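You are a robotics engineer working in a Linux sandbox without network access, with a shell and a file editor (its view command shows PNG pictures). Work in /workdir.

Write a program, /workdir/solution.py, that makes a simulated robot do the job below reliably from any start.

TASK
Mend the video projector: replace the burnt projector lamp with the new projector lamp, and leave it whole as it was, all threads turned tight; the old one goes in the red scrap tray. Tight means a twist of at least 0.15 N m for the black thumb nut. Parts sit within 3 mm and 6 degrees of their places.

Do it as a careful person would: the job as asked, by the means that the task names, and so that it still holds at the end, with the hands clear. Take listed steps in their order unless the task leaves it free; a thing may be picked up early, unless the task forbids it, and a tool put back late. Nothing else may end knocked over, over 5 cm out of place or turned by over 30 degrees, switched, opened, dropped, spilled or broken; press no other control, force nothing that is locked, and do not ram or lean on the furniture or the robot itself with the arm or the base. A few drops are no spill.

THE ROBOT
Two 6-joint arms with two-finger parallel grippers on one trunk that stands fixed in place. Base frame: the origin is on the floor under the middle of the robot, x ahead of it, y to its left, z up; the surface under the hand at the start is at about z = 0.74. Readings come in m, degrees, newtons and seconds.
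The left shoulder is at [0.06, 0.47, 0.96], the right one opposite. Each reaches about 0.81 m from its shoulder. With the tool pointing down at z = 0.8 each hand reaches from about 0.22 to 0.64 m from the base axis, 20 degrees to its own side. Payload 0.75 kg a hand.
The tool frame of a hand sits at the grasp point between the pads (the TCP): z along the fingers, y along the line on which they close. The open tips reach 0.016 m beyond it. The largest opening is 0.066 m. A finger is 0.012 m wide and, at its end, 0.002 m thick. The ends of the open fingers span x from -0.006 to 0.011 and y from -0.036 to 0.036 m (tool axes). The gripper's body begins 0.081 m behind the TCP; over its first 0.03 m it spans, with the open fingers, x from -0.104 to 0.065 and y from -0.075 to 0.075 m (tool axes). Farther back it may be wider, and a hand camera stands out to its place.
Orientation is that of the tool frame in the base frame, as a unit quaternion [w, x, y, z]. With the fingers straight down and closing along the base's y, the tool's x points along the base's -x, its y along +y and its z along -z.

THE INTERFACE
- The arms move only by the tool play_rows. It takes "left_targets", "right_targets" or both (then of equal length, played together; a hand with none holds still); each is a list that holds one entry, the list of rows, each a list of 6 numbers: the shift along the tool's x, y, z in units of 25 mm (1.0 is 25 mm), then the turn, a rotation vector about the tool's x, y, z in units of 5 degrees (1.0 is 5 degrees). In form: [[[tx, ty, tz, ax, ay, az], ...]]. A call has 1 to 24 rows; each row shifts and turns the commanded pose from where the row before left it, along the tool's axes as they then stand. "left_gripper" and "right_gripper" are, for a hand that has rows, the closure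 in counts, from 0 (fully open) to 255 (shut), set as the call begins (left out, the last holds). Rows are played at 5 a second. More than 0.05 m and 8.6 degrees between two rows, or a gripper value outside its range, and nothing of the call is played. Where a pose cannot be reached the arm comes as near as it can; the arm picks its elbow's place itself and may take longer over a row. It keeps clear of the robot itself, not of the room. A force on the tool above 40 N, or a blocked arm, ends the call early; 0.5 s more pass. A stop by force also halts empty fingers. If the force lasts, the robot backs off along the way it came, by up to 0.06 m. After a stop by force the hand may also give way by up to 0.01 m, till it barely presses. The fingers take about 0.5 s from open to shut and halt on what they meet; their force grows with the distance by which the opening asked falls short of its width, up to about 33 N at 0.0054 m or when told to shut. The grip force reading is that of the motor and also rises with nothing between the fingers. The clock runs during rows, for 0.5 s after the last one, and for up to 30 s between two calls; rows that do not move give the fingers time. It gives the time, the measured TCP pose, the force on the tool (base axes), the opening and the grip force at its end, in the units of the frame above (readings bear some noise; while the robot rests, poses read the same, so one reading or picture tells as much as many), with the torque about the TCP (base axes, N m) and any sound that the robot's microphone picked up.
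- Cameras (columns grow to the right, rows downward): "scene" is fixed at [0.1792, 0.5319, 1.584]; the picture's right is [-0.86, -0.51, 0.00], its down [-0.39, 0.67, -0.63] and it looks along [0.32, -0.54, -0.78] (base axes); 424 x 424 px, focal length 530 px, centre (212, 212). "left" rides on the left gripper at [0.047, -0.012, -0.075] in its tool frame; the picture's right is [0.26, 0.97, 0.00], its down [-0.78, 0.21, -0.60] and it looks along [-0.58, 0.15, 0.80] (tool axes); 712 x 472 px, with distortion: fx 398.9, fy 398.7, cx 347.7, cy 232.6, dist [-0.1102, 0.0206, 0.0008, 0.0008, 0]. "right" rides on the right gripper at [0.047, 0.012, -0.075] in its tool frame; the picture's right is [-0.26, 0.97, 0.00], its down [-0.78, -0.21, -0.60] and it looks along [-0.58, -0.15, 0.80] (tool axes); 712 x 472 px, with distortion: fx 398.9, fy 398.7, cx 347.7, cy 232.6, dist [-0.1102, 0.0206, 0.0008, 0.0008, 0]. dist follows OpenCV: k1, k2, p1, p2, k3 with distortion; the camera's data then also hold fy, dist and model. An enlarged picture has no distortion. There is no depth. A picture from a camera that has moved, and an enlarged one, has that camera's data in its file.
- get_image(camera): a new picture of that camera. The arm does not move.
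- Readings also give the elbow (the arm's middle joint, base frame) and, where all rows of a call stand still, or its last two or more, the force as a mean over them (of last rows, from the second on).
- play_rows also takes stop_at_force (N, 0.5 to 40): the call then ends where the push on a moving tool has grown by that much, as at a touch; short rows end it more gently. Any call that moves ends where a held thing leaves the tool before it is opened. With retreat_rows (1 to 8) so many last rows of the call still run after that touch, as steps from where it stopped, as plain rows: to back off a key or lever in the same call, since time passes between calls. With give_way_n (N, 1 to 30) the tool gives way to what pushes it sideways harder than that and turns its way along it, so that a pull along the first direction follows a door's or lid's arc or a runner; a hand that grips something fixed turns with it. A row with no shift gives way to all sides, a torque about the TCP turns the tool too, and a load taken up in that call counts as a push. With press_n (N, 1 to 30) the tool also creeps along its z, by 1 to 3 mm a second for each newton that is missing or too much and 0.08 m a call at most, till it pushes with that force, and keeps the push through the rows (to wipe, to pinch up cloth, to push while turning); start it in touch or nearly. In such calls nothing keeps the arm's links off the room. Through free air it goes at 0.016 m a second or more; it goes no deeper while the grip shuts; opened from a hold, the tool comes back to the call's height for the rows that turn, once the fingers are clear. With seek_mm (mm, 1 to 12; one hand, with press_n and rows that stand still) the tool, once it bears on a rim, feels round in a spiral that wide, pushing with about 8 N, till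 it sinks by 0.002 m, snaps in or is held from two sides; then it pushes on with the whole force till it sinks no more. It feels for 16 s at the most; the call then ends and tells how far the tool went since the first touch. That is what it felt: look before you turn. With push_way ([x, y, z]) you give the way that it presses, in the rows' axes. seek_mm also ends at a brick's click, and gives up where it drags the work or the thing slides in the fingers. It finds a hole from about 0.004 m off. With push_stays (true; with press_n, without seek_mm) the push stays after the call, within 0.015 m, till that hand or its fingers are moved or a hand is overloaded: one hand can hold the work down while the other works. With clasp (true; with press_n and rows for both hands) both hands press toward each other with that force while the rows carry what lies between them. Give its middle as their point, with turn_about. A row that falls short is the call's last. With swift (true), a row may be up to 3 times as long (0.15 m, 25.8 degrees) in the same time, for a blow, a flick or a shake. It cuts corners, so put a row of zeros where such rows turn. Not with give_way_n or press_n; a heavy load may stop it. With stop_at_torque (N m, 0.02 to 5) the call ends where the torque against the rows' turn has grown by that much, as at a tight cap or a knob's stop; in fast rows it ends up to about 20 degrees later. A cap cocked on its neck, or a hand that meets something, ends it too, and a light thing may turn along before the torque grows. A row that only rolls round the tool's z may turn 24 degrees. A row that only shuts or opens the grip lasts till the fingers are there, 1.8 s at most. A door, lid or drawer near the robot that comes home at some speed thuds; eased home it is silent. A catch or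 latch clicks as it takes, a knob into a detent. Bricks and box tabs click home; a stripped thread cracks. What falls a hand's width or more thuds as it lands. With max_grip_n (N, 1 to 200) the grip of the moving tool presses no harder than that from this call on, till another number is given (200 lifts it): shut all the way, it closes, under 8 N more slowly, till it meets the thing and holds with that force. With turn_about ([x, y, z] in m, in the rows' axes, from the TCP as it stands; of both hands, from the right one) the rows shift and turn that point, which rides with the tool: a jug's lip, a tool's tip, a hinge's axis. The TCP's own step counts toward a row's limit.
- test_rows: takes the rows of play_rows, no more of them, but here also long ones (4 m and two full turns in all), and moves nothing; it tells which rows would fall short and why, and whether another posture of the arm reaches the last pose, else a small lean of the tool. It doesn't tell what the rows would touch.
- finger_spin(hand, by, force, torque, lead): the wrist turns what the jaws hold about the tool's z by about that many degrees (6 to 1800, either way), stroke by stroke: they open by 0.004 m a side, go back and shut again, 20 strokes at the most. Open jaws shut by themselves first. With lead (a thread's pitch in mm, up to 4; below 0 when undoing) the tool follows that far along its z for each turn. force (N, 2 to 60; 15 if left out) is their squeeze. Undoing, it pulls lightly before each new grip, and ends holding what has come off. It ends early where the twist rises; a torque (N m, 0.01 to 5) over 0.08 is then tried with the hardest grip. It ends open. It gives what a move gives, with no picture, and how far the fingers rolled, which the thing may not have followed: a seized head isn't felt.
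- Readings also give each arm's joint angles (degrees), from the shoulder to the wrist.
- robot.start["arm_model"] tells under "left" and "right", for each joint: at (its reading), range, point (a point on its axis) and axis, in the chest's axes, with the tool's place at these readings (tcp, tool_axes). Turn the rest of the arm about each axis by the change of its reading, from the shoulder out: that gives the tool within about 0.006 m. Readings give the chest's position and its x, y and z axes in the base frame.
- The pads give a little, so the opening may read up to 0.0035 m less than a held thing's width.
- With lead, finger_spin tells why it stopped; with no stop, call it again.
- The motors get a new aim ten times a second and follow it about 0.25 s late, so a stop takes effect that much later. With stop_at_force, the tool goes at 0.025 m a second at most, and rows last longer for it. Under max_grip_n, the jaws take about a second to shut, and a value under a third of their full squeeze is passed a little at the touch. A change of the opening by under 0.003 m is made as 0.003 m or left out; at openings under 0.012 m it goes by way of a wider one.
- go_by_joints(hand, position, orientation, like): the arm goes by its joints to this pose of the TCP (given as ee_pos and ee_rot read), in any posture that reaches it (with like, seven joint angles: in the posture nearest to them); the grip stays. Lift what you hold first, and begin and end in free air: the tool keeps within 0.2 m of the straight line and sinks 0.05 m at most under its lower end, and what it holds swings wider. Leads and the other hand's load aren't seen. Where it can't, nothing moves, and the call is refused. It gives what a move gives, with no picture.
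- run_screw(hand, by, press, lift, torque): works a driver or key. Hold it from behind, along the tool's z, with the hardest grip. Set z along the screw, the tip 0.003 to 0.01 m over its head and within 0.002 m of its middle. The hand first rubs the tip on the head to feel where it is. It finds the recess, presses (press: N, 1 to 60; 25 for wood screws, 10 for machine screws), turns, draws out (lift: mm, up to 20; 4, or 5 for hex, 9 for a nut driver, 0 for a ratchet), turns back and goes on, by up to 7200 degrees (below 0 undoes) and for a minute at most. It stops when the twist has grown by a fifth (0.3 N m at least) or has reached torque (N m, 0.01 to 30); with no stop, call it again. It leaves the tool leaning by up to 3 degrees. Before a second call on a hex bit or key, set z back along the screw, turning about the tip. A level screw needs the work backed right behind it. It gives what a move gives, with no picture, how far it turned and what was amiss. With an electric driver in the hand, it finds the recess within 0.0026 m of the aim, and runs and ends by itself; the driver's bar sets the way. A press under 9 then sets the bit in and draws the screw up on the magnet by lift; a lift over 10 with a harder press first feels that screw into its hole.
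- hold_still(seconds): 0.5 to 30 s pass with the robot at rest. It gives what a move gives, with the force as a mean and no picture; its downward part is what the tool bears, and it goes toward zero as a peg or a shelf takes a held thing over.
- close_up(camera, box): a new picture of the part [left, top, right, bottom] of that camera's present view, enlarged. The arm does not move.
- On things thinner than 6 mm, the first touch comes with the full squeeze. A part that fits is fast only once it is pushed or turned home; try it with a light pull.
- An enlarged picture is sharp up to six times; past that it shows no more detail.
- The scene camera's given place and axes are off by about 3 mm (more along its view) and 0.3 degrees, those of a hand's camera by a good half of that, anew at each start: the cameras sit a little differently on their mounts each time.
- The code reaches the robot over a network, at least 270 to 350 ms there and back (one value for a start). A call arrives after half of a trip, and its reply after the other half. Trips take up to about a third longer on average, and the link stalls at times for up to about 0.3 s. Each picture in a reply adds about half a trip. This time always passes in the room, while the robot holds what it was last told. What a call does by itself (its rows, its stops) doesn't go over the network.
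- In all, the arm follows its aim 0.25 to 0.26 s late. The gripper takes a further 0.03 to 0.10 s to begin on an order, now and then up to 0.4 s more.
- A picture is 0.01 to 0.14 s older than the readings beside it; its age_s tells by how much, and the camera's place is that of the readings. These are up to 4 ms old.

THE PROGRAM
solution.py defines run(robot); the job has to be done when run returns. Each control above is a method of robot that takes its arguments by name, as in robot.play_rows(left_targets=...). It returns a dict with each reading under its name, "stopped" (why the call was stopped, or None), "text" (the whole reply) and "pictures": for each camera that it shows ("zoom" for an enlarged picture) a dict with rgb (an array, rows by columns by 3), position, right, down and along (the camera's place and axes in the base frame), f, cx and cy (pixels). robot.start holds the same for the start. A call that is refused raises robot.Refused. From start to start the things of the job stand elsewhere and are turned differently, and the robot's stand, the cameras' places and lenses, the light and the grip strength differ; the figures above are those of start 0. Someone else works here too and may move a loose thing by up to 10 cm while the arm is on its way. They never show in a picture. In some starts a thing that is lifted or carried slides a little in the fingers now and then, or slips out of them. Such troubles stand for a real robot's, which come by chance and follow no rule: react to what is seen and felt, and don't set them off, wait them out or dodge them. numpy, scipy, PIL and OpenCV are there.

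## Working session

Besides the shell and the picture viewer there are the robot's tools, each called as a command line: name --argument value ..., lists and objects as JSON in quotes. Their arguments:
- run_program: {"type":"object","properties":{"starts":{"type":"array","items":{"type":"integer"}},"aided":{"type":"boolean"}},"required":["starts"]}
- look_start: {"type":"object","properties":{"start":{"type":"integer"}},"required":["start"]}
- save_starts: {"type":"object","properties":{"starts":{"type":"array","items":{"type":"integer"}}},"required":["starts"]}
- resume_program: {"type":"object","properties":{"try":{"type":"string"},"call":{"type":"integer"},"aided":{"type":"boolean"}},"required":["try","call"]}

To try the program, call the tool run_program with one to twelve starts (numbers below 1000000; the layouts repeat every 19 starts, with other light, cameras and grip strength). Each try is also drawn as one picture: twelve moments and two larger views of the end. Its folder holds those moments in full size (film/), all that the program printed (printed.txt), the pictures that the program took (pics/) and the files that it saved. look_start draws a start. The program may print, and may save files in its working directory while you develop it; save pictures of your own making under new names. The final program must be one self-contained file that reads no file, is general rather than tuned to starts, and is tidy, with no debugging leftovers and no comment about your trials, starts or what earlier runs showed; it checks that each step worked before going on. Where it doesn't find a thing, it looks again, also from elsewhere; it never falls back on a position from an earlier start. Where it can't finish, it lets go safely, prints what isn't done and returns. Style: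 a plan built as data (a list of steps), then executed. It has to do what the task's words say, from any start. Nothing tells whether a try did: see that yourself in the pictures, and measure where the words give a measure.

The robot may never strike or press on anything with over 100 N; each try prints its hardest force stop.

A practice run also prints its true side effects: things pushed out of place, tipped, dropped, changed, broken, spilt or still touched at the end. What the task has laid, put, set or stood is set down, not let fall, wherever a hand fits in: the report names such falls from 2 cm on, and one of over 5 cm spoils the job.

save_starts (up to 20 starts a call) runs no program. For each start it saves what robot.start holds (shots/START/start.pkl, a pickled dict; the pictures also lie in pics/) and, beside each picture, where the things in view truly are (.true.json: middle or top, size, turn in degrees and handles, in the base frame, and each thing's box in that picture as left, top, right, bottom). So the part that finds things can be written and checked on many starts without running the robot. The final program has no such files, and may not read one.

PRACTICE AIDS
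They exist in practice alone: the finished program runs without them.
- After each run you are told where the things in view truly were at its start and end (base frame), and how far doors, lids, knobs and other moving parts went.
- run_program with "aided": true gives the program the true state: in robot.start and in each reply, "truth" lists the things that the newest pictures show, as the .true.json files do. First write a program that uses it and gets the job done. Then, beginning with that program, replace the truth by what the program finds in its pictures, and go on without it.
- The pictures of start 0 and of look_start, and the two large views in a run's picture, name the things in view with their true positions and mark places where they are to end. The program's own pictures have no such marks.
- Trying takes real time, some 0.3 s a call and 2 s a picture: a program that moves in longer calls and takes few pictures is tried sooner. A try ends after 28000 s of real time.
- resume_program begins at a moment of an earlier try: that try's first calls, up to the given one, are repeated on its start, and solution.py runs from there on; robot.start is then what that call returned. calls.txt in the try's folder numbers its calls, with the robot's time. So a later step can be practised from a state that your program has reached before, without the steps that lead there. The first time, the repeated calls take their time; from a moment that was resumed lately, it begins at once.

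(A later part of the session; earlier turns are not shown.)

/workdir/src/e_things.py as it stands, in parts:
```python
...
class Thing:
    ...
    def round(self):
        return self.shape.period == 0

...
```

```bash
cd /workdir && sed -n 216,330p runs/020_start6/log.txt | cut -c1-150; awk '$1>1160 && $1<1212' runs/020_start6/trace.txt | cut -c1-200
```

```text
 854.1 ===== 11 fit ['right nut']
 854.1   grip right nut ('right', 0, 0)
 854.1   grip right nut ('right', 0, 0)
 859.9 v075 sight r right nut 0.63/49 0.68/53 OK err [ 4.0  5.4 -1.1][-1.3 -2.0  1.2] moved [ 0.5 -0.1] 0.1
 862.6 v076 sight r right nut 0.65/51 0.50/39 OK err [ 4.0  5.4 -0.6][-1.3 -2.0  1.2] moved [0.1 0.2] 0.0
 865.0   settle True 1 [ 0.7 -0.5 -0.1][ 0.2 -0.2 -0.4]
 869.9   sink 3 [-1.1 -0.6 -0.1][-0.1  0.3  0.1] F [-1.4, 0.9, 1.6]
 873.9 v077 load right nut 0.51/22 0.53/23 OK change [-1.6 -0.1  0.1][0.0 0.0 0.0]
 881.3 v078 sight r cover 0.58/52 0.60/53 OK err [ 4.0  5.4 -2.4][-1.3 -2.0  1.2] moved [-4.0 -1.2] -0.3
 881.3 v078 load right nut 0.44/18 0.48/20 FAIL change [0.0 0.0 0.0][0.0 0.0 0.0]
 890.5   settle True 4 [-1.0 -0.5 -0.5][0.0 0.2 0.5]
 890.5 v079 load right nut 0.51/20 0.59/23 OK change [ 0.3 -0.0 -0.3][0.0 0.0 0.0]
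 890.5 v079 sight r cover 0.29/32 0.31/40 FAIL err [ 4.0  5.4 -2.4][-1.3 -2.0  1.2] moved [0.0 0.0] 0.0
 896.8   settle True 4 [-0.0 -0.3  2.4][ 0.1 -0.2  0.0]
 904.1   sink 5 [-0.2  0.4  3.3][ 0.3 -0.2  0.0] F [-0.5, -0.8, 7.6]
 906.9 v080 load right nut 0.54/21 0.59/23 OK change [ 0.0  0.0 -0.1][ 0.0 -0.0 -0.0]
 906.9 v080 sight r cover 0.54/53 0.49/49 OK err [ 4.0  5.4 -1.2][-1.3 -2.0  1.2] moved [3.7 1.6] -0.3
 911.0   settle True 2 [0.3 0.4 2.6][ 0.2 -0.5  0.3]
 919.2   sink 6 [ 0.4 -0.2 -1.1][ 0.1 -0.5  0.5] F [5.1, 2.8, 7.2]
 925.3 v081 sight r cover 0.66/141 0.65/140 OK err [ 4.0  5.4 -0.1][-1.3 -2.1  1.2] moved [0.1 0.2] 0.4
 925.3 v081 stands right nut 0.51/40 [ 0.0 -0.4 -0.7][0.0 0.0 0.0]
 925.3 ===== 12 tighten ['right nut']
 925.3   grip right nut ('right', 0, 0)
 927.4 v082 sight r cover 0.61/130 0.63/134 OK err [ 4.0  5.4 -0.1][-1.3 -2.0  1.2] moved [-0.1 -0.1] 0.1
 932.6 v083 sight r cover 0.72/164 0.69/157 OK err [ 4.0  5.4 -1.0][-1.2 -1.8  1.2] moved [-0.1 -0.1] -0.5
 932.6 v083 stands right nut 0.56/44 [ 0.2 -0.4 -0.3][0.0 0.0 0.0]
 938.2   sink 3 [ 0.7  0.5 -0.2][ 0.2  0.0 -0.3] F [1.2, 1.7, 3.2]
 943.7   stroke -0.91 rise 4.8 [-0.7 -1.1 -0.9] w 0.0236 M 0.04
 950.9 v084 sight r cover 0.67/144 0.71/152 OK err [ 4.0  5.4 -0.3][-1.2 -1.8  1.2] moved [0.1 0.1] -0.1
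 950.9 v084 stands right nut 0.56/44 [ 0.1 -0.5 -0.2][0.0 0.0 0.0]
 957.9   sink 4 [ 0.8  0.4 -0.2][ 0.4  0.0 -0.1] F [1.2, 0.0, 1.5]
 963.4   stroke -0.91 rise 3.7 [-0.2 -0.3 -1.5] w 0.0222 M 0.07
 970.2 v085 sight r cover 0.67/139 0.71/147 OK err [ 4.0  5.4 -0.5][-1.3 -1.8  1.2] moved [-0.2 -0.3] 0.1
 970.2 v085 stands right nut 0.60/47 [ 0.2 -0.5  0.0][0.0 0.0 0.0]
 972.6   settle True 1 [-0.1 -1.0  0.5][-0.3  0.3  0.8]
 979.0   sink 4 [ 0.7 -1.3 -1.1][-0.4  0.0 -0.3] F [-0.9, -0.2, 1.5]
 984.2   stroke -0.91 rise 2.8 [-0.0  1.0 -0.9] w 0.0222 M 0.07
 991.7 v086 sight r cover 0.68/143 0.70/148 OK err [ 4.0  5.4 -0.4][-1.4 -1.8  1.2] moved [0.1 0.2] 0.2
 991.7 v086 stands right nut 0.64/50 [ 0.0 -0.4 -0.1][0.0 0.0 0.0]
 997.4   sink 3 [-1.0 -0.9 -0.9][-0.2  0.3 -0.1] F [-3.4, -2.2, 1.7]
1003.7   stroke -0.91 rise 1.9 [ 0.2 -0.4 -0.9] w 0.0234 M 0.07
1010.8 v087 sight r cover 0.75/150 0.74/149 OK err [ 4.0  5.4 -0.3][-1.3 -1.8  1.2] moved [ 0.6 -0.1] -0.1
1010.8 v087 stands right nut 0.51/40 [ 0.1 -0.5  0.2][0.0 0.0 0.0]
1013.1   settle True 1 [-0.6 -0.3  2.2][ 0.1 -0.1  0.5]
1018.3   sink 3 [-1.5 -1.0 -1.0][-0.3  0.2 -0.0] F [-3.1, -2.1, 0.8]
1021.1   !! play_rows stopped in row 10 (right hand): the torque grew by the amount asked; the commanded pose is now the measured one [] 
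1021.1   stroke -0.18 rise 1.8 [ 0.7  1.0 -0.5] w 0.0238 M -0.08
1063.6   wind 0.05 + 0.07
1068.9 v088 sight r cover 0.74/150 0.74/150 OK err [ 4.0  5.4 -0.4][-1.4 -1.8  1.2] moved [-0.8 -0.3] -0.0
1068.9 v088 stands right nut 0.54/42 [ 0.1 -0.5  0.0][0.0 0.0 0.0]
1071.3   settle True 1 [-1.3  0.4 -1.7][-1.0  0.5  0.5]
1076.3   sink 3 [0.1 0.5 0.4][-1.0  0.2  0.1] F [0.5, 1.0, 1.8]
1088.1   stroke -0.90 rise 0.9 [ 0.2 -0.3 -1.0] w 0.0222 M 0.09
1095.0 v089 sight r cover 0.71/144 0.72/146 OK err [ 4.0  5.4 -0.4][-1.3 -1.8  1.2] moved [0.4 0.7] -0.1
1095.0 v089 stands right nut 0.68/53 [ 0.2 -0.5  0.1][0.0 0.0 0.0]
1097.3   settle True 1 [-0.0 -0.3 -1.3][-0.2  0.5  0.5]
1102.3   sink 3 [-1.5 -1.1 -0.3][-0.3  0.5  0.2] F [-5.8, -4.3, -0.6]
1116.5   stroke -0.91 rise 0.1 [ 1.0 -0.5 -0.9] w 0.0222 M 0.09
1123.3 v090 sight r cover 0.75/149 0.75/149 OK err [ 4.0  5.4 -0.3][-1.3 -1.8  1.2] moved [-0.5 -0.7] 0.1
1123.3 v090 stands right nut 0.49/38 [ 0.1 -0.4 -0.1][0.0 0.0 0.0]
1131.1   sink 4 [ 0.7 -0.8  0.1][-0.3  0.3 -0.2] F [1.3, 0.5, 2.1]
1138.6   !! play_rows stopped in row 3 (right hand): the torque grew by the amount asked; the commanded pose is now the measured one [] 
1138.6   stroke -0.46 rise 0.0 [-0.5  0.4 -0.9] w 0.0222 M -0.22
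1143.9   wind 0.29 + 0.07
1149.3 ===== 13 fit ['left nut']
1149.3   grip left nut ('right', 9, 0)
1149.3   grip left nut ('right', 9, 0)
1153.9 v091 sight r left nut 0.56/44 0.58/45 OK err [ 4.0  5.4 -0.7][-1.3 -1.8  1.2] moved [0.0 0.0] -0.3
1156.5 v092 sight r left nut 0.53/41 0.51/40 OK err [ 4.0  5.4 -0.3][-1.3 -1.8  1.2] moved [-0.2  0.0] -0.0
1158.8   settle True 1 [0.4 0.3 0.8][ 0.6 -0.9 -0.0]
1165.2   sink 4 [ 0.4 -0.0 -0.6][ 0.3 -0.7 -0.0] F [0.5, -0.3, 2.0]
1169.0 v093 load left nut 0.40/18 0.58/26 OK change [-1.5  0.1  0.9][-0.0 -0.0  0.0]
1176.9   !! play_rows stopped in row 11 (right hand): the force on the tool passed its limit at 40 N (the readings are from after the stop); the comma
1176.9 TROUBLE the right arm was stopped in row 11 (right hand): the force on the tool passed its limit at 40 N (the readings are from after the stop)
1176.9   grip left nut ('right', 9, 0)
1178.5 v094 sight r cover 0.66/105 0.66/107 OK err [4.0 5.4 0.1][-1.3 -1.8  1.2] moved [1.1 0.3] 0.3
1178.5 v094 load left nut 0.27/12 0.46/22 OK change [ 3.3  0.0 -1.4][ 0.0 -0.0 -0.0]
1182.5   !! play_rows stopped in row 2 (right hand): the force on the tool passed its limit at 40 N (the readings are from after the stop); the comman
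1182.5   settle False 2 [ -8.9  -7.8 -20.5][-2.0  2.8 -0.4]
1182.5 v095 load left nut 0.33/16 0.50/25 OK change [ 1.2  0.1 -1.0][ 0.0 -0.0  0.0]
1182.5 v095 sight r cover 0.63/99 0.66/105 OK err [ 4.0  5.4 -0.2][-1.3 -1.8  1.2] moved [1.1 1.1] -0.0
1184.7   !! play_rows stopped in row 3 (right hand): the force on the tool passed its limit at 45 N (the readings are from after the stop); the comman
1184.7 TROUBLE the right arm was stopped in row 3 (right hand): the force on the tool passed its limit at 45 N (the readings are from after the stop);
1184.7   grip left nut ('right', 9, 0)
1186.2 v096 sight r cover 0.63/80 0.64/82 OK err [4.0 5.4 0.8][-1.3 -1.8  1.2] moved [2.9 2.8] -0.7
1186.2 v096 load left nut 0.26/14 0.64/36 OK change [ 3.8 -0.1 -1.8][-0.0  0.0 -0.1]
1190.2   settle True 2 [-0.6  1.0 -0.5][-0.3 -0.3  0.1]
1190.2 v097 load left nut 0.58/32 0.64/35 OK change [-0.0 -0.1  0.0][-0.0  0.0 -0.0]
1190.2 v097 sight r cover 0.64/81 0.63/80 OK err [4.0 5.4 0.3][-1.3 -1.8  1.2] moved [0.4 0.1] -0.0
1195.0   settle True 3 [-0.3  0.1 -2.2][-0.6 -0.4 -0.2]
1203.4   sink 6 [-0.7 -0.7  1.0][-0.5 -0.5  0.5] F [3.7, 1.6, 8.5]
1209.0 v098 sight r cover 0.62/70 0.68/76 OK err [4.0 5.4 0.5][-1.3 -1.8  1.2] moved [0.3 0.3] 0.2
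1209.0 v098 stands left nut 0.64/47 [-0.0 -0.3 -0.7][ 0.0 -0.0 -0.0]
1209.0 ===== 14 tighten ['left nut']
1209.0   grip left nut ('right', 12, 0)
1211.3 v099 sight r cover 0.66/95 0.69/98 OK err [4.0 5.4 0.8][-1.3 -1.9  1.2] moved [-0.1 -0.1] -0.0
1216.4 v100 sight r cover 0.55/74 0.57/76 OK err [4.0 5.4 0.0][-1.4 -2.1  1.2] moved [-0.7 -0.1] -0.5
1216.4 v100 stands left nut 0.33/26 None
1222.0   sink 3 [-0.2  0.1 -0.2][ 0.1 -0.0  0.1] F [1.8, 2.1, 1.1]
1224.5   !! play_rows stopped in row 8 (right hand): the torque grew by the amount asked; the commanded pose is now the measured one [] 
1224.5   stroke -0.11 rise 5.9 [ 1.2 -1.2  0.0] w 0.0238 M -0.11
1267.0   wind 0.00 + 0.15
1273.2 v101 sight r cover 0.62/82 0.61/81 OK err [4.0 5.4 0.4][-1.5 -2.1  1.2] moved [0.2 0.1] -0.0
1273.2 v101 stands left nut 0.51/40 [ 0.1 -0.5  0.2][ 0.0  0.0 -0.0]
1276.9   settle True 2 [0.5 0.1 1.2][-0.7  0.2  0.3]
1282.2   sink 3 [-0.9 -1.1  0.2][-1.0  0.5 -0.0] F [-5.0, -3.1, 0.5]
1284.8   !! play_rows stopped in row 7 (right hand): the torque grew by the amount asked; the commanded pose is now the measured one [] 
1284.8   stroke -0.02 rise 6.0 [-0.3  0.1 -0.1] w 0.0238 M -0.04
1327.9   wind 0.05 + 0.09
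1332.9 v102 sight r cover 0.62/78 0.57/72 OK err [4.0 5.4 0.5][-1.6 -2.2  1.2] moved [-0.2 -0.1] -0.0
1332.9 v102 stands left nut 0.42/33 [-0.2 -0.3 -0.6][ 0.0 -0.0 -0.0]
1335.2   settle True 1 [ 0.2 -0.1  1.8][-0.4 -0.2  0.3]
1340.7   sink 3 [ 0.3  0.1 -0.9][ 0.1 -0.2 -0.5] F [2.3, 3.8, 2.0]
1343.3   !! play_rows stopped in row 7 (right hand): the torque grew by the amount asked; the commanded pose is now the measured one [] 
1343.3   stroke -0.04 rise 5.4 [ 0.2 -0.4 -0.1] w 0.0226 M -0.07
1160.8 r steer<sink<straddle      n 5 z 778.1 off [ 0.8 -0.8  0.5][-0.4 -0.2  0.3] aim-q  0.04  0.61  0.08  0.82  0.47  0.21 F [0 0 2] w38.0 M0.03
1162.4 r steer<sink<straddle      n 3 z 775.4 off [-1.4 -0.6  1.1][-0.1  0.4 -0.3] aim-q  0.06  0.76  0.08  0.38 -0.09  0.29 F [-1  0  3] w38.0 M-0.02
1163.8 r steer<sink<straddle      n 3 z 774.3 off [ 0.0 -0.2  1.5][-0.1  0.1  0.1] aim-q  0.11  0.95  0.14  0.17 -0.38  0.46 F [0 0 3] w38.0 M-0.00
1165.2 r steer<sink<straddle      n 2 z 772.0 off [0.3 0.0 0.1][-0.1 -0.2 -0.0] aim-q  0.02  0.89  0.17  0.87 -0.30 -0.09 F [0 0 2] w38.0 M0.02
1167.4 r fingers<pick<bring       n 6 z 772.0 off [1.1 1.2 0.1][ 0.4 -0.3  0.0] aim-q  0.15  0.88  0.11 -0.00  0.24  0.81 F [1 1 0] w23.4 M-0.02
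1169.0 r steer<lift_to<pick       n 3 z 785.3 off [ 0.8 -0.6 -2.8][-0.4  0.1 -0.4] aim-q  0.16 -0.47 -0.31  0.43  0.09  0.50 F [-1  0 -4] w23.4 M0.01
1173.6 r steer<lift_to<go_over    n15 z 903.8 off [  1.1   1.0 -17.5][ 0.1  0.2 -0.1] aim-q  0.23 -0.10 -0.60  0.32 -0.06  0.47 F [ 0 -1 -4] w23.4 M-0.00
1176.9 r move<go_over<travel      n11 z 871.7 off [0.0 0.0 0.0][-0.0  0.0 -0.0] aim-q  0.00  2.48  1.13  0.67 -3.51  0.00 F [6 7 2] w22.2 M0.03
1178.5 r move<go_over<travel      n 3 z 871.4 off [ -7.2  -6.9 -37.2][-2.4  3.3 -0.7] aim-q  0.18 -0.29 -1.84  0.29 -2.58 -0.15 F [-22 -20  -2] w22.2 M0.05
1181.2 r move<settle<insert       n 4 z 871.1 off [ -8.3  -7.2 -20.6][-1.7  2.7 -0.7] aim-q  0.16  2.52 -1.96  0.17 -3.45 -0.13 F [-24 -23  16] w22.2 M0.11
1182.5 r steer<settle<insert      n 9 z 871.2 off [0.0 0.0 0.0][-0.0  0.0 -0.0] aim-q  0.14  2.04 -1.26  0.22 -3.37 -0.37 F [-5 -3  0] w22.2 M0.02
1184.7 r move<settle<insert       n 4 z 869.4 off [-0.0  0.0 -0.0][-0.0  0.0  0.0] aim-q  0.14  2.04 -1.26  0.22 -3.37 -0.37 F [7 6 2] w22.0 M0.03
1186.2 r move<go_over<travel      n 3 z 895.5 off [  7.0   5.5 -11.5][ 1.5 -1.1 -0.2] aim-q  0.29  0.46 -2.04 -0.14  0.06 -0.41 F [-4 -4 -2] w22.0 M-0.06
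1188.9 r steer<settle<insert      n 4 z 889.9 off [0.5 2.7 0.0][ 0.2 -0.4  0.2] aim-q  0.25  0.88 -0.91 -0.01 -0.22 -0.17 F [-9 -9 -2] w22.0 M0.06
1190.2 r steer<settle<insert      n 2 z 889.4 off [-0.6  1.0 -0.2][0.3 0.1 0.1] aim-q  0.24  1.08 -1.34 -0.25  0.12 -0.09 F [-4 -4  0] w22.0 M0.01
1192.4 r steer<settle<insert      n 2 z 889.7 off [-1.0  0.9  0.8][0.0 0.3 0.1] aim-q  0.20  0.82 -0.66 -0.45 -0.49 -0.04 F [-11  -9   0] w22.0 M0.00
1193.7 r steer<settle<insert      n 2 z 886.3 off [ 1.2  0.4 -3.4][ 0.2 -0.3  0.2] aim-q  0.23  0.89 -1.51 -0.37  0.68  0.18 F [7 5 2] w22.0 M0.04
1195.0 r steer<settle<insert      n 2 z 885.7 off [-0.3  0.1 -0.4][-0.0  0.1 -0.2] aim-q  0.21  0.86 -1.51 -0.19  0.61 -0.03 F [-1 -1 -1] w22.0 M0.01
1196.5 r steer<sink<insert        n 3 z 886.1 off [ 0.2 -0.2  3.7][-0.1 -0.1 -0.2] aim-q  0.17  0.83 -0.12  0.02 -0.26 -0.84 F [-1 -1  1] w22.0 M-0.02
1198.0 r steer<sink<insert        n 3 z 882.0 off [-0.4 -0.5 -0.5][-0.1  0.0 -0.0] aim-q  0.16  0.96 -0.54  0.06 -0.07 -0.86 F [3 2 3] w22.0 M-0.06
1199.4 r steer<sink<insert        n 2 z 880.8 off [-0.5  0.1  1.5][0.1 0.1 0.6] aim-q  0.18  1.11 -0.62 -0.14 -0.11 -0.24 F [4 2 4] w22.0 M-0.05
1200.7 r steer<sink<insert        n 2 z 877.0 off [-0.3 -0.6 -1.0][ 0.0  0.0 -0.1] aim-q  0.21  1.35 -1.33 -0.14  0.37 -0.36 F [2 2 2] w22.0 M-0.06
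1202.1 r steer<sink<insert        n 2 z 876.0 off [ 0.0 -0.3  1.8][-0.0  0.1  0.0] aim-q  0.24  1.31 -0.97 -0.18 -0.06 -0.32 F [3 2 6] w22.0 M-0.07
1203.4 r steer<sink<insert        n 2 z 875.9 off [0.1 0.0 2.7][ 0.1 -0.1  0.0] aim-q  0.27  1.53 -0.97 -0.25 -0.14 -0.29 F [4 2 8] w22.0 M-0.07
1205.1 r fingers<let_go<insert    n 4 z 873.4 off [-0.1  0.1 -2.5][-0.3  0.0  0.1] aim-q  0.17  0.99 -0.82 -0.00 -0.09 -0.31 F [-3 -2  0] w38.2 M-0.04
1207.0 r move<rise<let_go         n 5 z 916.9 off [ 1.5  0.1 -6.5][-0.6  0.4 -0.0] aim-q  0.29 -1.54  0.54 -0.06 -1.01 -0.27 F [-1 -1 -3] w38.2 M-0.04
1209.0 r fingers<rise<let_go      n 2 z 921.6 off [ 2.0  1.5 -1.8][ 0.2 -0.2  0.0] aim-q  0.27 -0.67 -0.35 -0.20 -0.08 -0.26 F [9 9 1] w65.9 M-0.04
1211.3 r move<go_over<travel      n 2 z 917.7 off [ 1.1  1.7 -5.0][-0.3 -0.2  0.5] aim-q -0.36 -0.62 -0.36  0.14  0.08  0.06 F [11 10  0] w65.9 M0.03
```

```bash
cd /workdir && cat > tmp/tr.py <<'E'
import pickle,sys,numpy as np
np.set_printoptions(precision=2, suppress=True, linewidth=200, floatmode="fixed")
def load(run):
    out=[]
    with open(run+'/trace.pkl','rb') as f:
        while True:
            try: out.append(pickle.load(f))
            except EOFError: break
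    return out
if __name__=='__main__':
    for r in load(sys.argv[1]):
        if float(sys.argv[2])<r['t']<float(sys.argv[3]): print(f"{r['t']:7.1f}",r['side'][0],'<'.join(r['who'])[:20].ljust(20),np.degrees(r['at']),np.degrees(r['aim']-r['at']),np.round(r['F']))
E
python3 tmp/tr.py runs/020_start6 236 270; python3 tmp/tr.py runs/020_start6 1185 1212; python3 - <<'E'
import pickle,numpy as np
s=pickle.load(open('/workdir/shots/0/start.pkl','rb'))
m=s['arm_model']['right']; print(m)
E
```

```text
  236.5 r move<settle<straddle [ 38.88  53.43  40.75  -0.05  85.44 161.05] [ 0.00  1.66  0.84 -0.32 -2.55  0.00] [6.00 4.00 6.00]
  238.5 r steer<lift_to<go_ove [ 38.85  54.98  36.55  -0.57  88.41 160.93] [ 0.03 -0.64 -0.90  0.20  0.37  0.12] [-8.00 -8.00 -5.00]
  240.2 r steer<lift_to<go_ove [ 38.79  55.35  32.32  -0.61  92.05 160.93] [ 0.10  0.38 -2.00  0.24  1.77  0.07] [-3.00 -3.00 -3.00]
  241.5 r steer<lift_to<go_ove [ 38.78  55.51  31.56  -0.53  93.09 160.92] [ 0.10  0.42 -2.86  0.16  2.15  0.06] [-1.00 -0.00 -3.00]
  242.8 r steer<lift_to<go_ove [ 38.82  55.57  30.84  -0.61  94.00 160.94] [ 0.07  0.50 -3.22  0.23  2.17  0.03] [-2.00 -2.00 -4.00]
  249.8 r move<go_over<travel  [40.92 48.64 39.48  1.39 83.93  0.37] [-0.21  0.09 -1.95  0.16  1.75 -0.43] [7.00 6.00 0.00]
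  252.5 r move<take_nut<undo   [40.79 49.37 42.71  1.54 79.31  0.22] [-0.14  1.01 -0.53  0.16  1.27 -0.50] [2.00 2.00 3.00]
  255.1 r roll<take_nut<undo   [ 40.80  49.62  42.45   1.39  79.64 162.14] [ 0.04  0.22 -0.62  0.21  1.03  0.56] [ 1.00  0.00 -1.00]
  257.2 r move<settle<straddle [ 40.79  49.50  43.58   1.39  78.74 162.52] [ 0.11  0.14 -0.89  0.05  1.43  0.27] [8.00 8.00 0.00]
  259.2 r steer<settle<straddl [ 40.79  49.45  44.31   1.56  78.60 163.41] [ 0.12  0.93 -0.45  0.17  1.06  0.37] [4.00 2.00 2.00]
  260.7 r steer<settle<straddl [ 40.81  49.58  44.49   1.50  78.53 163.33] [ 0.09  0.92  0.08  0.28  0.60 -0.55] [1.00 1.00 2.00]
  262.8 r steer<sink<straddle  [ 40.81  49.99  46.39   1.63  76.67 162.84] [ 0.09  0.85 -0.25  0.20  0.66 -0.41] [ 0.00 -0.00  2.00]
  264.4 r steer<sink<straddle  [ 40.83  50.37  46.85   1.59  75.61 162.74] [ 0.07  0.59 -0.33  0.17  0.96 -0.26] [3.00 3.00 2.00]
  269.1 r roll<stroke<undo     [  40.75   50.21   46.97    1.71   75.42 -162.97] [ 0.15  0.20 -0.80 -0.05  1.25 -0.45] [ 5.00  5.00 -1.00]
 1186.2 r move<go_over<travel  [40.83 51.80 39.46  1.55 78.53  0.22] [ 0.29  0.46 -2.04 -0.14  0.06 -0.41] [-4.00 -4.00 -2.00]
 1188.9 r steer<settle<insert  [41.22 54.66 35.06  0.94 81.50  0.39] [ 0.25  0.88 -0.91 -0.01 -0.22 -0.17] [-9.00 -9.00 -2.00]
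 1190.2 r steer<settle<insert  [41.23 54.46 35.48  0.74 81.71  0.42] [ 0.24  1.08 -1.34 -0.25  0.12 -0.09] [-4.00 -4.00 -0.00]
 1192.4 r steer<settle<insert  [41.28 54.73 34.81  0.66 82.27  0.48] [ 0.20  0.82 -0.66 -0.45 -0.49 -0.04] [-11.00  -9.00  -0.00]
 1193.7 r steer<settle<insert  [41.24 54.65 35.65  0.25 81.06  0.36] [ 0.23  0.89 -1.51 -0.37  0.68  0.18] [7.00 5.00 2.00]
 1195.0 r steer<settle<insert  [41.26 54.69 35.65  0.39 81.45  0.73] [ 0.21  0.86 -1.51 -0.19  0.61 -0.03] [-1.00 -1.00 -1.00]
 1196.5 r steer<sink<insert    [41.30 54.73 35.50  0.13 81.53  0.78] [ 0.17  0.83 -0.12  0.02 -0.26 -0.84] [-1.00 -1.00  1.00]
 1198.0 r steer<sink<insert    [41.31 54.61 36.50  0.18 80.76  0.64] [ 0.16  0.96 -0.54  0.06 -0.07 -0.86] [3.00 2.00 3.00]
 1199.4 r steer<sink<insert    [41.29 54.48 36.99  0.40 80.20 -0.02] [ 0.18  1.11 -0.62 -0.14 -0.11 -0.24] [4.00 2.00 4.00]
 1200.7 r steer<sink<insert    [41.26 54.28 38.11  0.40 79.29  0.10] [ 0.21  1.35 -1.33 -0.14  0.37 -0.36] [2.00 2.00 2.00]
 1202.1 r steer<sink<insert    [41.23 54.37 38.12  0.44 79.30  0.06] [ 0.24  1.31 -0.97 -0.18 -0.06 -0.32] [3.00 2.00 6.00]
 1203.4 r steer<sink<insert    [41.20 54.19 38.49  0.51 78.96  0.02] [ 0.27  1.53 -0.97 -0.25 -0.14 -0.29] [4.00 2.00 8.00]
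 1205.1 r fingers<let_go<inser [41.27 54.51 38.35  0.34 78.98  0.00] [ 0.17  0.99 -0.82 -0.00 -0.09 -0.31] [-3.00 -2.00  0.00]
 1207.0 r move<rise<let_go     [41.22 55.67 27.79  0.19 88.31  0.00] [ 0.29 -1.54  0.54 -0.06 -1.01 -0.27] [-1.00 -1.00 -3.00]
 1209.0 r fingers<rise<let_go  [41.24 54.79 28.68  0.33 87.38 -0.01] [ 0.27 -0.67 -0.35 -0.20 -0.08 -0.26] [9.00 9.00 1.00]
 1211.3 r move<go_over<travel  [41.13 49.17 40.32  0.86 80.44 -0.10] [-0.36 -0.62 -0.36  0.14  0.08  0.06] [11.00 10.00 -0.00]
{'at': [50.97, 12.0, 0.0, 75.52, 0.09, 93.81, 50.82], 'range': [[-175.0, 175.0], [-104.0, 70.0], [0.0, 0.0], [2.0, 178.0], [-175.0, 175.0], [-105.0, 126.0], [-175.0, 175.0]], 'point': [[0.06, -0.47, -0.0481], [0.06, -0.47, 0.0], [0.06, -0.47, 0.0], [0.136, -0.3763, 0.2811], [0.2618, -0.2211, 0.2897], [0.3247, -0.1435, 0.2941], [0.323, -0.1452, 0.1893]], 'axis': [[0.0, 0.0, 1.0], [-0.7768, 0.6297, 0.0], [0.0, 0.0, 0.0], [-0.7768, 0.6297, 0.0], [0.6291, 0.7761, 0.0433], [-0.7769, 0.6296, 0.0015], [-0.0157, -0.017, -0.9997]], 'slides': [False, False, False, False, False, False, False], 'tcp': [0.3216, -0.1469, 0.0944], 'tool_axes': [[-0.9999, -0.0018, 0.015], [-0.0021, 0.9999, -0.0169], [-0.015, -0.017, -0.9997]]}
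```

```bash
cd /workdir && awk '$1>959 && $1<994' runs/020_start18/trace.txt | cut -c1-200; awk '$1>1207 && $1<1234' runs/020_start18/trace.txt | cut -c1-200; grep -h " load " runs/020_start18/log.txt | cut -c1-130
```

```text
 960.1 r steer<sink<straddle      n 2 z 772.0 off [-0.3  0.3  0.7][ 0.2 -0.0 -0.2] aim-q -0.15  1.72 -0.22 -0.41  0.14 -0.69 F [1 2 2] w38.1 M-0.06
 962.3 r fingers<pick<bring       n 6 z 771.8 off [-0.4  0.0  0.5][ 0.1 -0.0 -0.1] aim-q -0.18  1.70 -0.26 -0.23  0.15 -0.73 F [-1  0  1] w23.5 M-0.09
 963.8 r steer<lift_to<pick       n 3 z 784.9 off [-0.8 -0.1 -3.0][0.0 0.3 0.0] aim-q -0.15  0.46 -0.99 -0.51  0.34 -0.47 F [-1  0 -4] w23.5 M-0.02
 968.2 r steer<lift_to<go_over    n15 z 902.4 off [  2.0   0.0 -17.9][-0.3  0.0 -0.1] aim-q -0.04  0.65 -1.19 -0.49  0.17 -0.03 F [ 1  0 -4] w23.5 M-0.03
 971.0 r move<go_over<travel      n10 z 878.3 off [ -3.2  -2.7 -29.3][-0.9  1.4 -0.2] aim-q -0.16  2.24 -2.76 -0.73 -0.24  0.15 F [-18 -12   4] w22.4 M0.06
 973.4 r move<settle<insert       n 4 z 874.5 off [ -2.4  -3.7 -17.2][-0.8  1.1 -0.5] aim-q -0.05  2.93 -1.69 -0.65 -1.87 -0.05 F [-19 -13  14] w22.2 M0.11
 975.7 r steer<settle<insert      n 7 z 876.9 off [ -0.6  -3.2 -14.8][-1.0  0.9 -0.1] aim-q  0.45  0.71 -2.06 -0.33 -1.35 -0.66 F [-16 -12  -2] w22.0 M-0.02
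 977.9 r steer<settle<insert      n 7 z 890.0 off [ 7.4  4.6 -1.6][ 1.1 -1.7 -0.2] aim-q  0.53  0.23 -1.08 -0.20  0.25 -0.74 F [ 6  4 -2] w22.0 M-0.08
 979.5 r steer<settle<insert      n 4 z 886.3 off [ 0.4 -0.4 -3.7][0.0 0.1 0.2] aim-q  0.60  0.13 -0.91 -0.47  0.62 -0.40 F [10  7  0] w22.0 M-0.02
 981.0 r steer<settle<insert      n 3 z 889.6 off [-0.9 -0.9 -2.1][-0.1  0.1  0.1] aim-q  0.62  0.28 -2.16 -0.31  0.87  0.31 F [ 0  0 -3] w22.0 M0.06
 983.3 r steer<settle<insert      n 4 z 896.1 off [-0.5  1.2  6.0][ 0.4 -0.0 -0.2] aim-q  0.60  1.48 -1.20 -0.79  0.07  0.10 F [-9 -7  0] w22.0 M0.03
 985.1 r steer<settle<insert      n 5 z 888.5 off [0.1 0.2 1.5][ 0.2 -0.4 -0.0] aim-q  0.56  1.89 -1.20 -0.65  0.59 -0.56 F [2 0 2] w22.0 M-0.05
 986.6 r steer<sink<insert        n 3 z 883.4 off [-0.1  0.2  0.8][-0.1  0.1 -0.0] aim-q  0.53  1.72 -0.88 -0.63  0.26 -0.60 F [-1 -2  2] w22.0 M-0.07
 987.8 r steer<sink<insert        n 2 z 882.0 off [0.5 0.4 1.4][ 0.1 -0.1 -0.0] aim-q  0.53  1.68 -0.59 -0.64  0.13 -0.62 F [1 1 2] w22.0 M-0.07
 989.0 r steer<sink<insert        n 2 z 878.7 off [-0.4 -0.2 -0.5][ 0.1 -0.0 -0.0] aim-q  0.54  1.85 -1.09 -0.69  0.49 -0.62 F [0 0 2] w22.0 M-0.05
 990.3 r steer<sink<insert        n 2 z 876.4 off [0.4 0.3 0.5][-0.1 -0.1 -0.0] aim-q  0.48  1.79 -0.94 -0.54  0.49 -0.69 F [-1 -2  2] w22.0 M-0.03
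 991.5 r steer<sink<insert        n 2 z 874.2 off [ 0.5 -0.2  0.6][0.1 0.0 0.0] aim-q  0.57  1.75 -0.82 -0.65  0.44 -0.59 F [1 1 2] w22.0 M-0.03
 992.8 r steer<sink<insert        n 2 z 873.1 off [-0.2 -0.1  1.7][-0.1 -0.0 -0.0] aim-q  0.53  1.84 -0.74 -0.54  0.23 -0.65 F [2 0 7] w22.0 M-0.05
1208.1 r steer<sink<straddle      n 2 z 773.5 off [0.4 0.1 0.5][-0.1 -0.0 -0.1] aim-q  0.51  0.79  0.05  1.21  0.15  0.01 F [1 0 1] w37.6 M0.06
1210.4 r fingers<pick<bring       n 6 z 773.3 off [-0.3  0.9  0.3][ 0.4  0.3 -0.3] aim-q  0.58  0.76  0.01 -0.25  0.24  1.15 F [-1  0  5] w23.8 M0.03
1211.8 r steer<lift_to<pick       n 3 z 786.5 off [-0.7 -0.4 -2.9][-0.2  0.0  0.1] aim-q  0.51 -0.42 -0.78 -0.27  0.46  1.67 F [ 0  0 -4] w23.8 M-0.03
1216.2 r steer<lift_to<go_over    n15 z 903.4 off [  0.1   0.1 -18.3][ 0.1  0.2 -0.2] aim-q  0.58  0.06 -1.43 -0.25  0.58  1.41 F [ 0 -1 -4] w23.8 M0.01
1219.3 r move<go_over<travel      n11 z 880.3 off [ -4.8   3.3 -28.8][-0.5  1.0  0.8] aim-q -0.62  1.51 -2.16 -0.28 -0.13  0.83 F [-17 -14   3] w22.4 M0.02
1221.5 r move<settle<insert       n 3 z 878.8 off [ -4.1   7.6 -14.8][0.2 0.0 1.0] aim-q -0.88  1.92 -0.44 -0.20 -1.20  0.74 F [-13 -11  12] w22.4 M-0.06
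1223.7 r steer<settle<insert      n 7 z 879.1 off [ -4.0   7.5 -14.5][0.2 0.1 0.8] aim-q -1.47 -0.13 -1.06 -0.43  0.67  0.85 F [-6 -1 -5] w22.4 M0.02
1226.0 r steer<settle<insert      n 7 z 881.6 off [ -7.0   4.6 -12.0][-0.3  1.0  0.5] aim-q -2.03 -0.75 -1.67 -0.78  0.95  0.72 F [ 0  6 -4] w22.2 M0.04
1228.0 r steer<settle<insert      n 6 z 893.8 off [ 14.6 -16.3   0.2][-0.6  0.1 -2.0] aim-q -0.05 -0.90 -0.99 -0.28  0.15  0.59 F [-1 -2 -4] w22.2 M-0.07
1230.6 r steer<settle<insert      n 9 z 899.4 off [ 4.0 -1.7  3.8][-0.4 -1.3 -0.1] aim-q -0.02 -0.62 -0.83  0.19  0.46  0.24 F [ 7  6 -1] w22.2 M-0.05
1232.3 r steer<settle<insert      n 4 z 895.9 off [-0.4 -1.2  2.3][-0.4 -0.1  0.4] aim-q -0.04 -0.44 -0.12  0.28 -0.21  0.60 F [ 1  1 -1] w22.2 M0.04
 197.9 v015 load right nut 0.55/24 0.59/26 OK change [0.1 0.0 0.3][ 0.0 -0.0  0.0]
 204.3 v016 load right nut 0.68/30 0.66/29 OK change [ 0.1 -0.0 -0.1][ 0.0 -0.0 -0.0]
 433.0 v030 load left nut 0.46/21 0.63/29 OK change [ 1.1  0.1 -1.4][-0.0 -0.0  0.0]
 439.5 v031 load left nut 0.65/30 0.63/29 OK change [ 0.1  0.0 -0.1][-0.0 -0.0  0.0]
 477.5 v035 load cover 0.68/123 0.71/129 OK change [ 0.7  0.2 -0.1][-0.3 -0.2  0.1]
 484.2 v036 load cover 0.68/123 0.70/128 OK change [ 0.1 -0.0  0.0][ 0.0  0.1 -0.0]
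 522.7 v040 load bar 0.52/55 0.60/65 OK change [-0.3  0.1 -0.5][-0.3  1.7 -0.1]
 528.8 v041 load bar 0.63/68 0.61/66 OK change [ 0.1  0.0 -0.0][-0.0  0.3 -0.0]
 580.8 v047 load old lamp 0.62/63 0.65/60 OK change [-0.3  0.9  0.6][-0.7  0.2 -0.3]
 590.3 v050 load old lamp 0.49/45 0.61/62 OK change [-0.2 -1.1  1.0][ 0.8 -0.1 -0.0]
 637.9 v054 load new lamp 0.58/77 0.58/76 OK change [ 0.8 -0.1 -0.3][0.1 0.2 0.1]
 648.7 v055 load new lamp 0.55/73 0.60/81 OK change [-0.0 -0.0  0.1][0.0 0.0 0.0]
 689.3 v059 load new lamp 0.63/77 0.71/80 OK change [-0.3  0.1 -0.7][-0.1 -0.2  0.1]
 697.4 v060 load new lamp 0.61/69 0.63/71 OK change [-0.1 -0.1  0.2][-0.0 -0.0 -0.1]
 704.0 v061 load new lamp 0.42/47 0.62/70 OK change [ 0.1  1.2 -0.9][-1.0  0.1  0.2]
 726.8 v062 load new lamp 0.41/46 0.53/59 OK change [ 0.4  1.1 -1.9][-0.9  0.4  0.2]
 743.7 v063 load new lamp 0.37/41 0.45/50 OK change [-0.1 -0.2  0.3][ 0.3 -0.3 -0.2]
 768.4 v064 load new lamp 0.49/54 0.51/57 OK change [ 0.1  0.3 -0.8][-0.2  0.0  0.0]
 791.6 v065 load new lamp 0.55/61 0.50/56 OK change [-0.0  0.3 -0.4][-0.1 -0.1  0.0]
 843.1 v069 load bar 0.62/68 0.64/70 OK change [ 0.2 -0.0  0.1][ 0.0 -0.3  0.0]
 860.2 v072 load bar 0.53/58 0.56/61 OK change [-0.1 -0.0  0.1][ 0.0  0.1 -0.0]
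 864.5 v073 load bar 0.51/55 0.47/51 OK change [-0.0  0.0  0.0][-0.0  0.1 -0.0]
 910.1 v077 load cover 0.74/134 0.75/136 OK change [-0.1 -0.4 -0.0][ 0.7 -0.1 -0.1]
 918.2 v078 load cover 0.67/122 0.75/136 OK change [0.0 0.3 0.0][-0.5  0.0  0.0]
 922.5 v079 load cover 0.70/127 0.74/135 OK change [-0.0  0.0 -0.0][-0.0 -0.0  0.0]
 963.8 v083 load right nut 0.41/18 0.55/24 OK change [ 0.2  0.0 -0.2][ 0.0 -0.0 -0.0]
 971.0 v084 load right nut 0.25/11 0.72/33 OK change [ 3.5 -0.0  0.1][-0.0 -0.0  0.0]
 981.0 v085 load right nut 0.21/10 0.59/30 OK change [ 3.8 -0.1 -2.6][ 0.0 -0.0 -0.1]
1211.8 v097 load left nut 0.67/31 0.70/32 OK change [-0.1  0.1 -0.2][ 0.1 -0.0 -0.0]
1219.3 v098 load left nut 0.32/15 0.80/39 OK change [ 3.2 -0.1 -0.4][ 0.1 -0.0 -0.1]
1232.3 v099 load left nut 0.56/27 0.67/33 OK change [ 0.1 -0.0 -0.0][ 0.1  0.0 -0.1]
```

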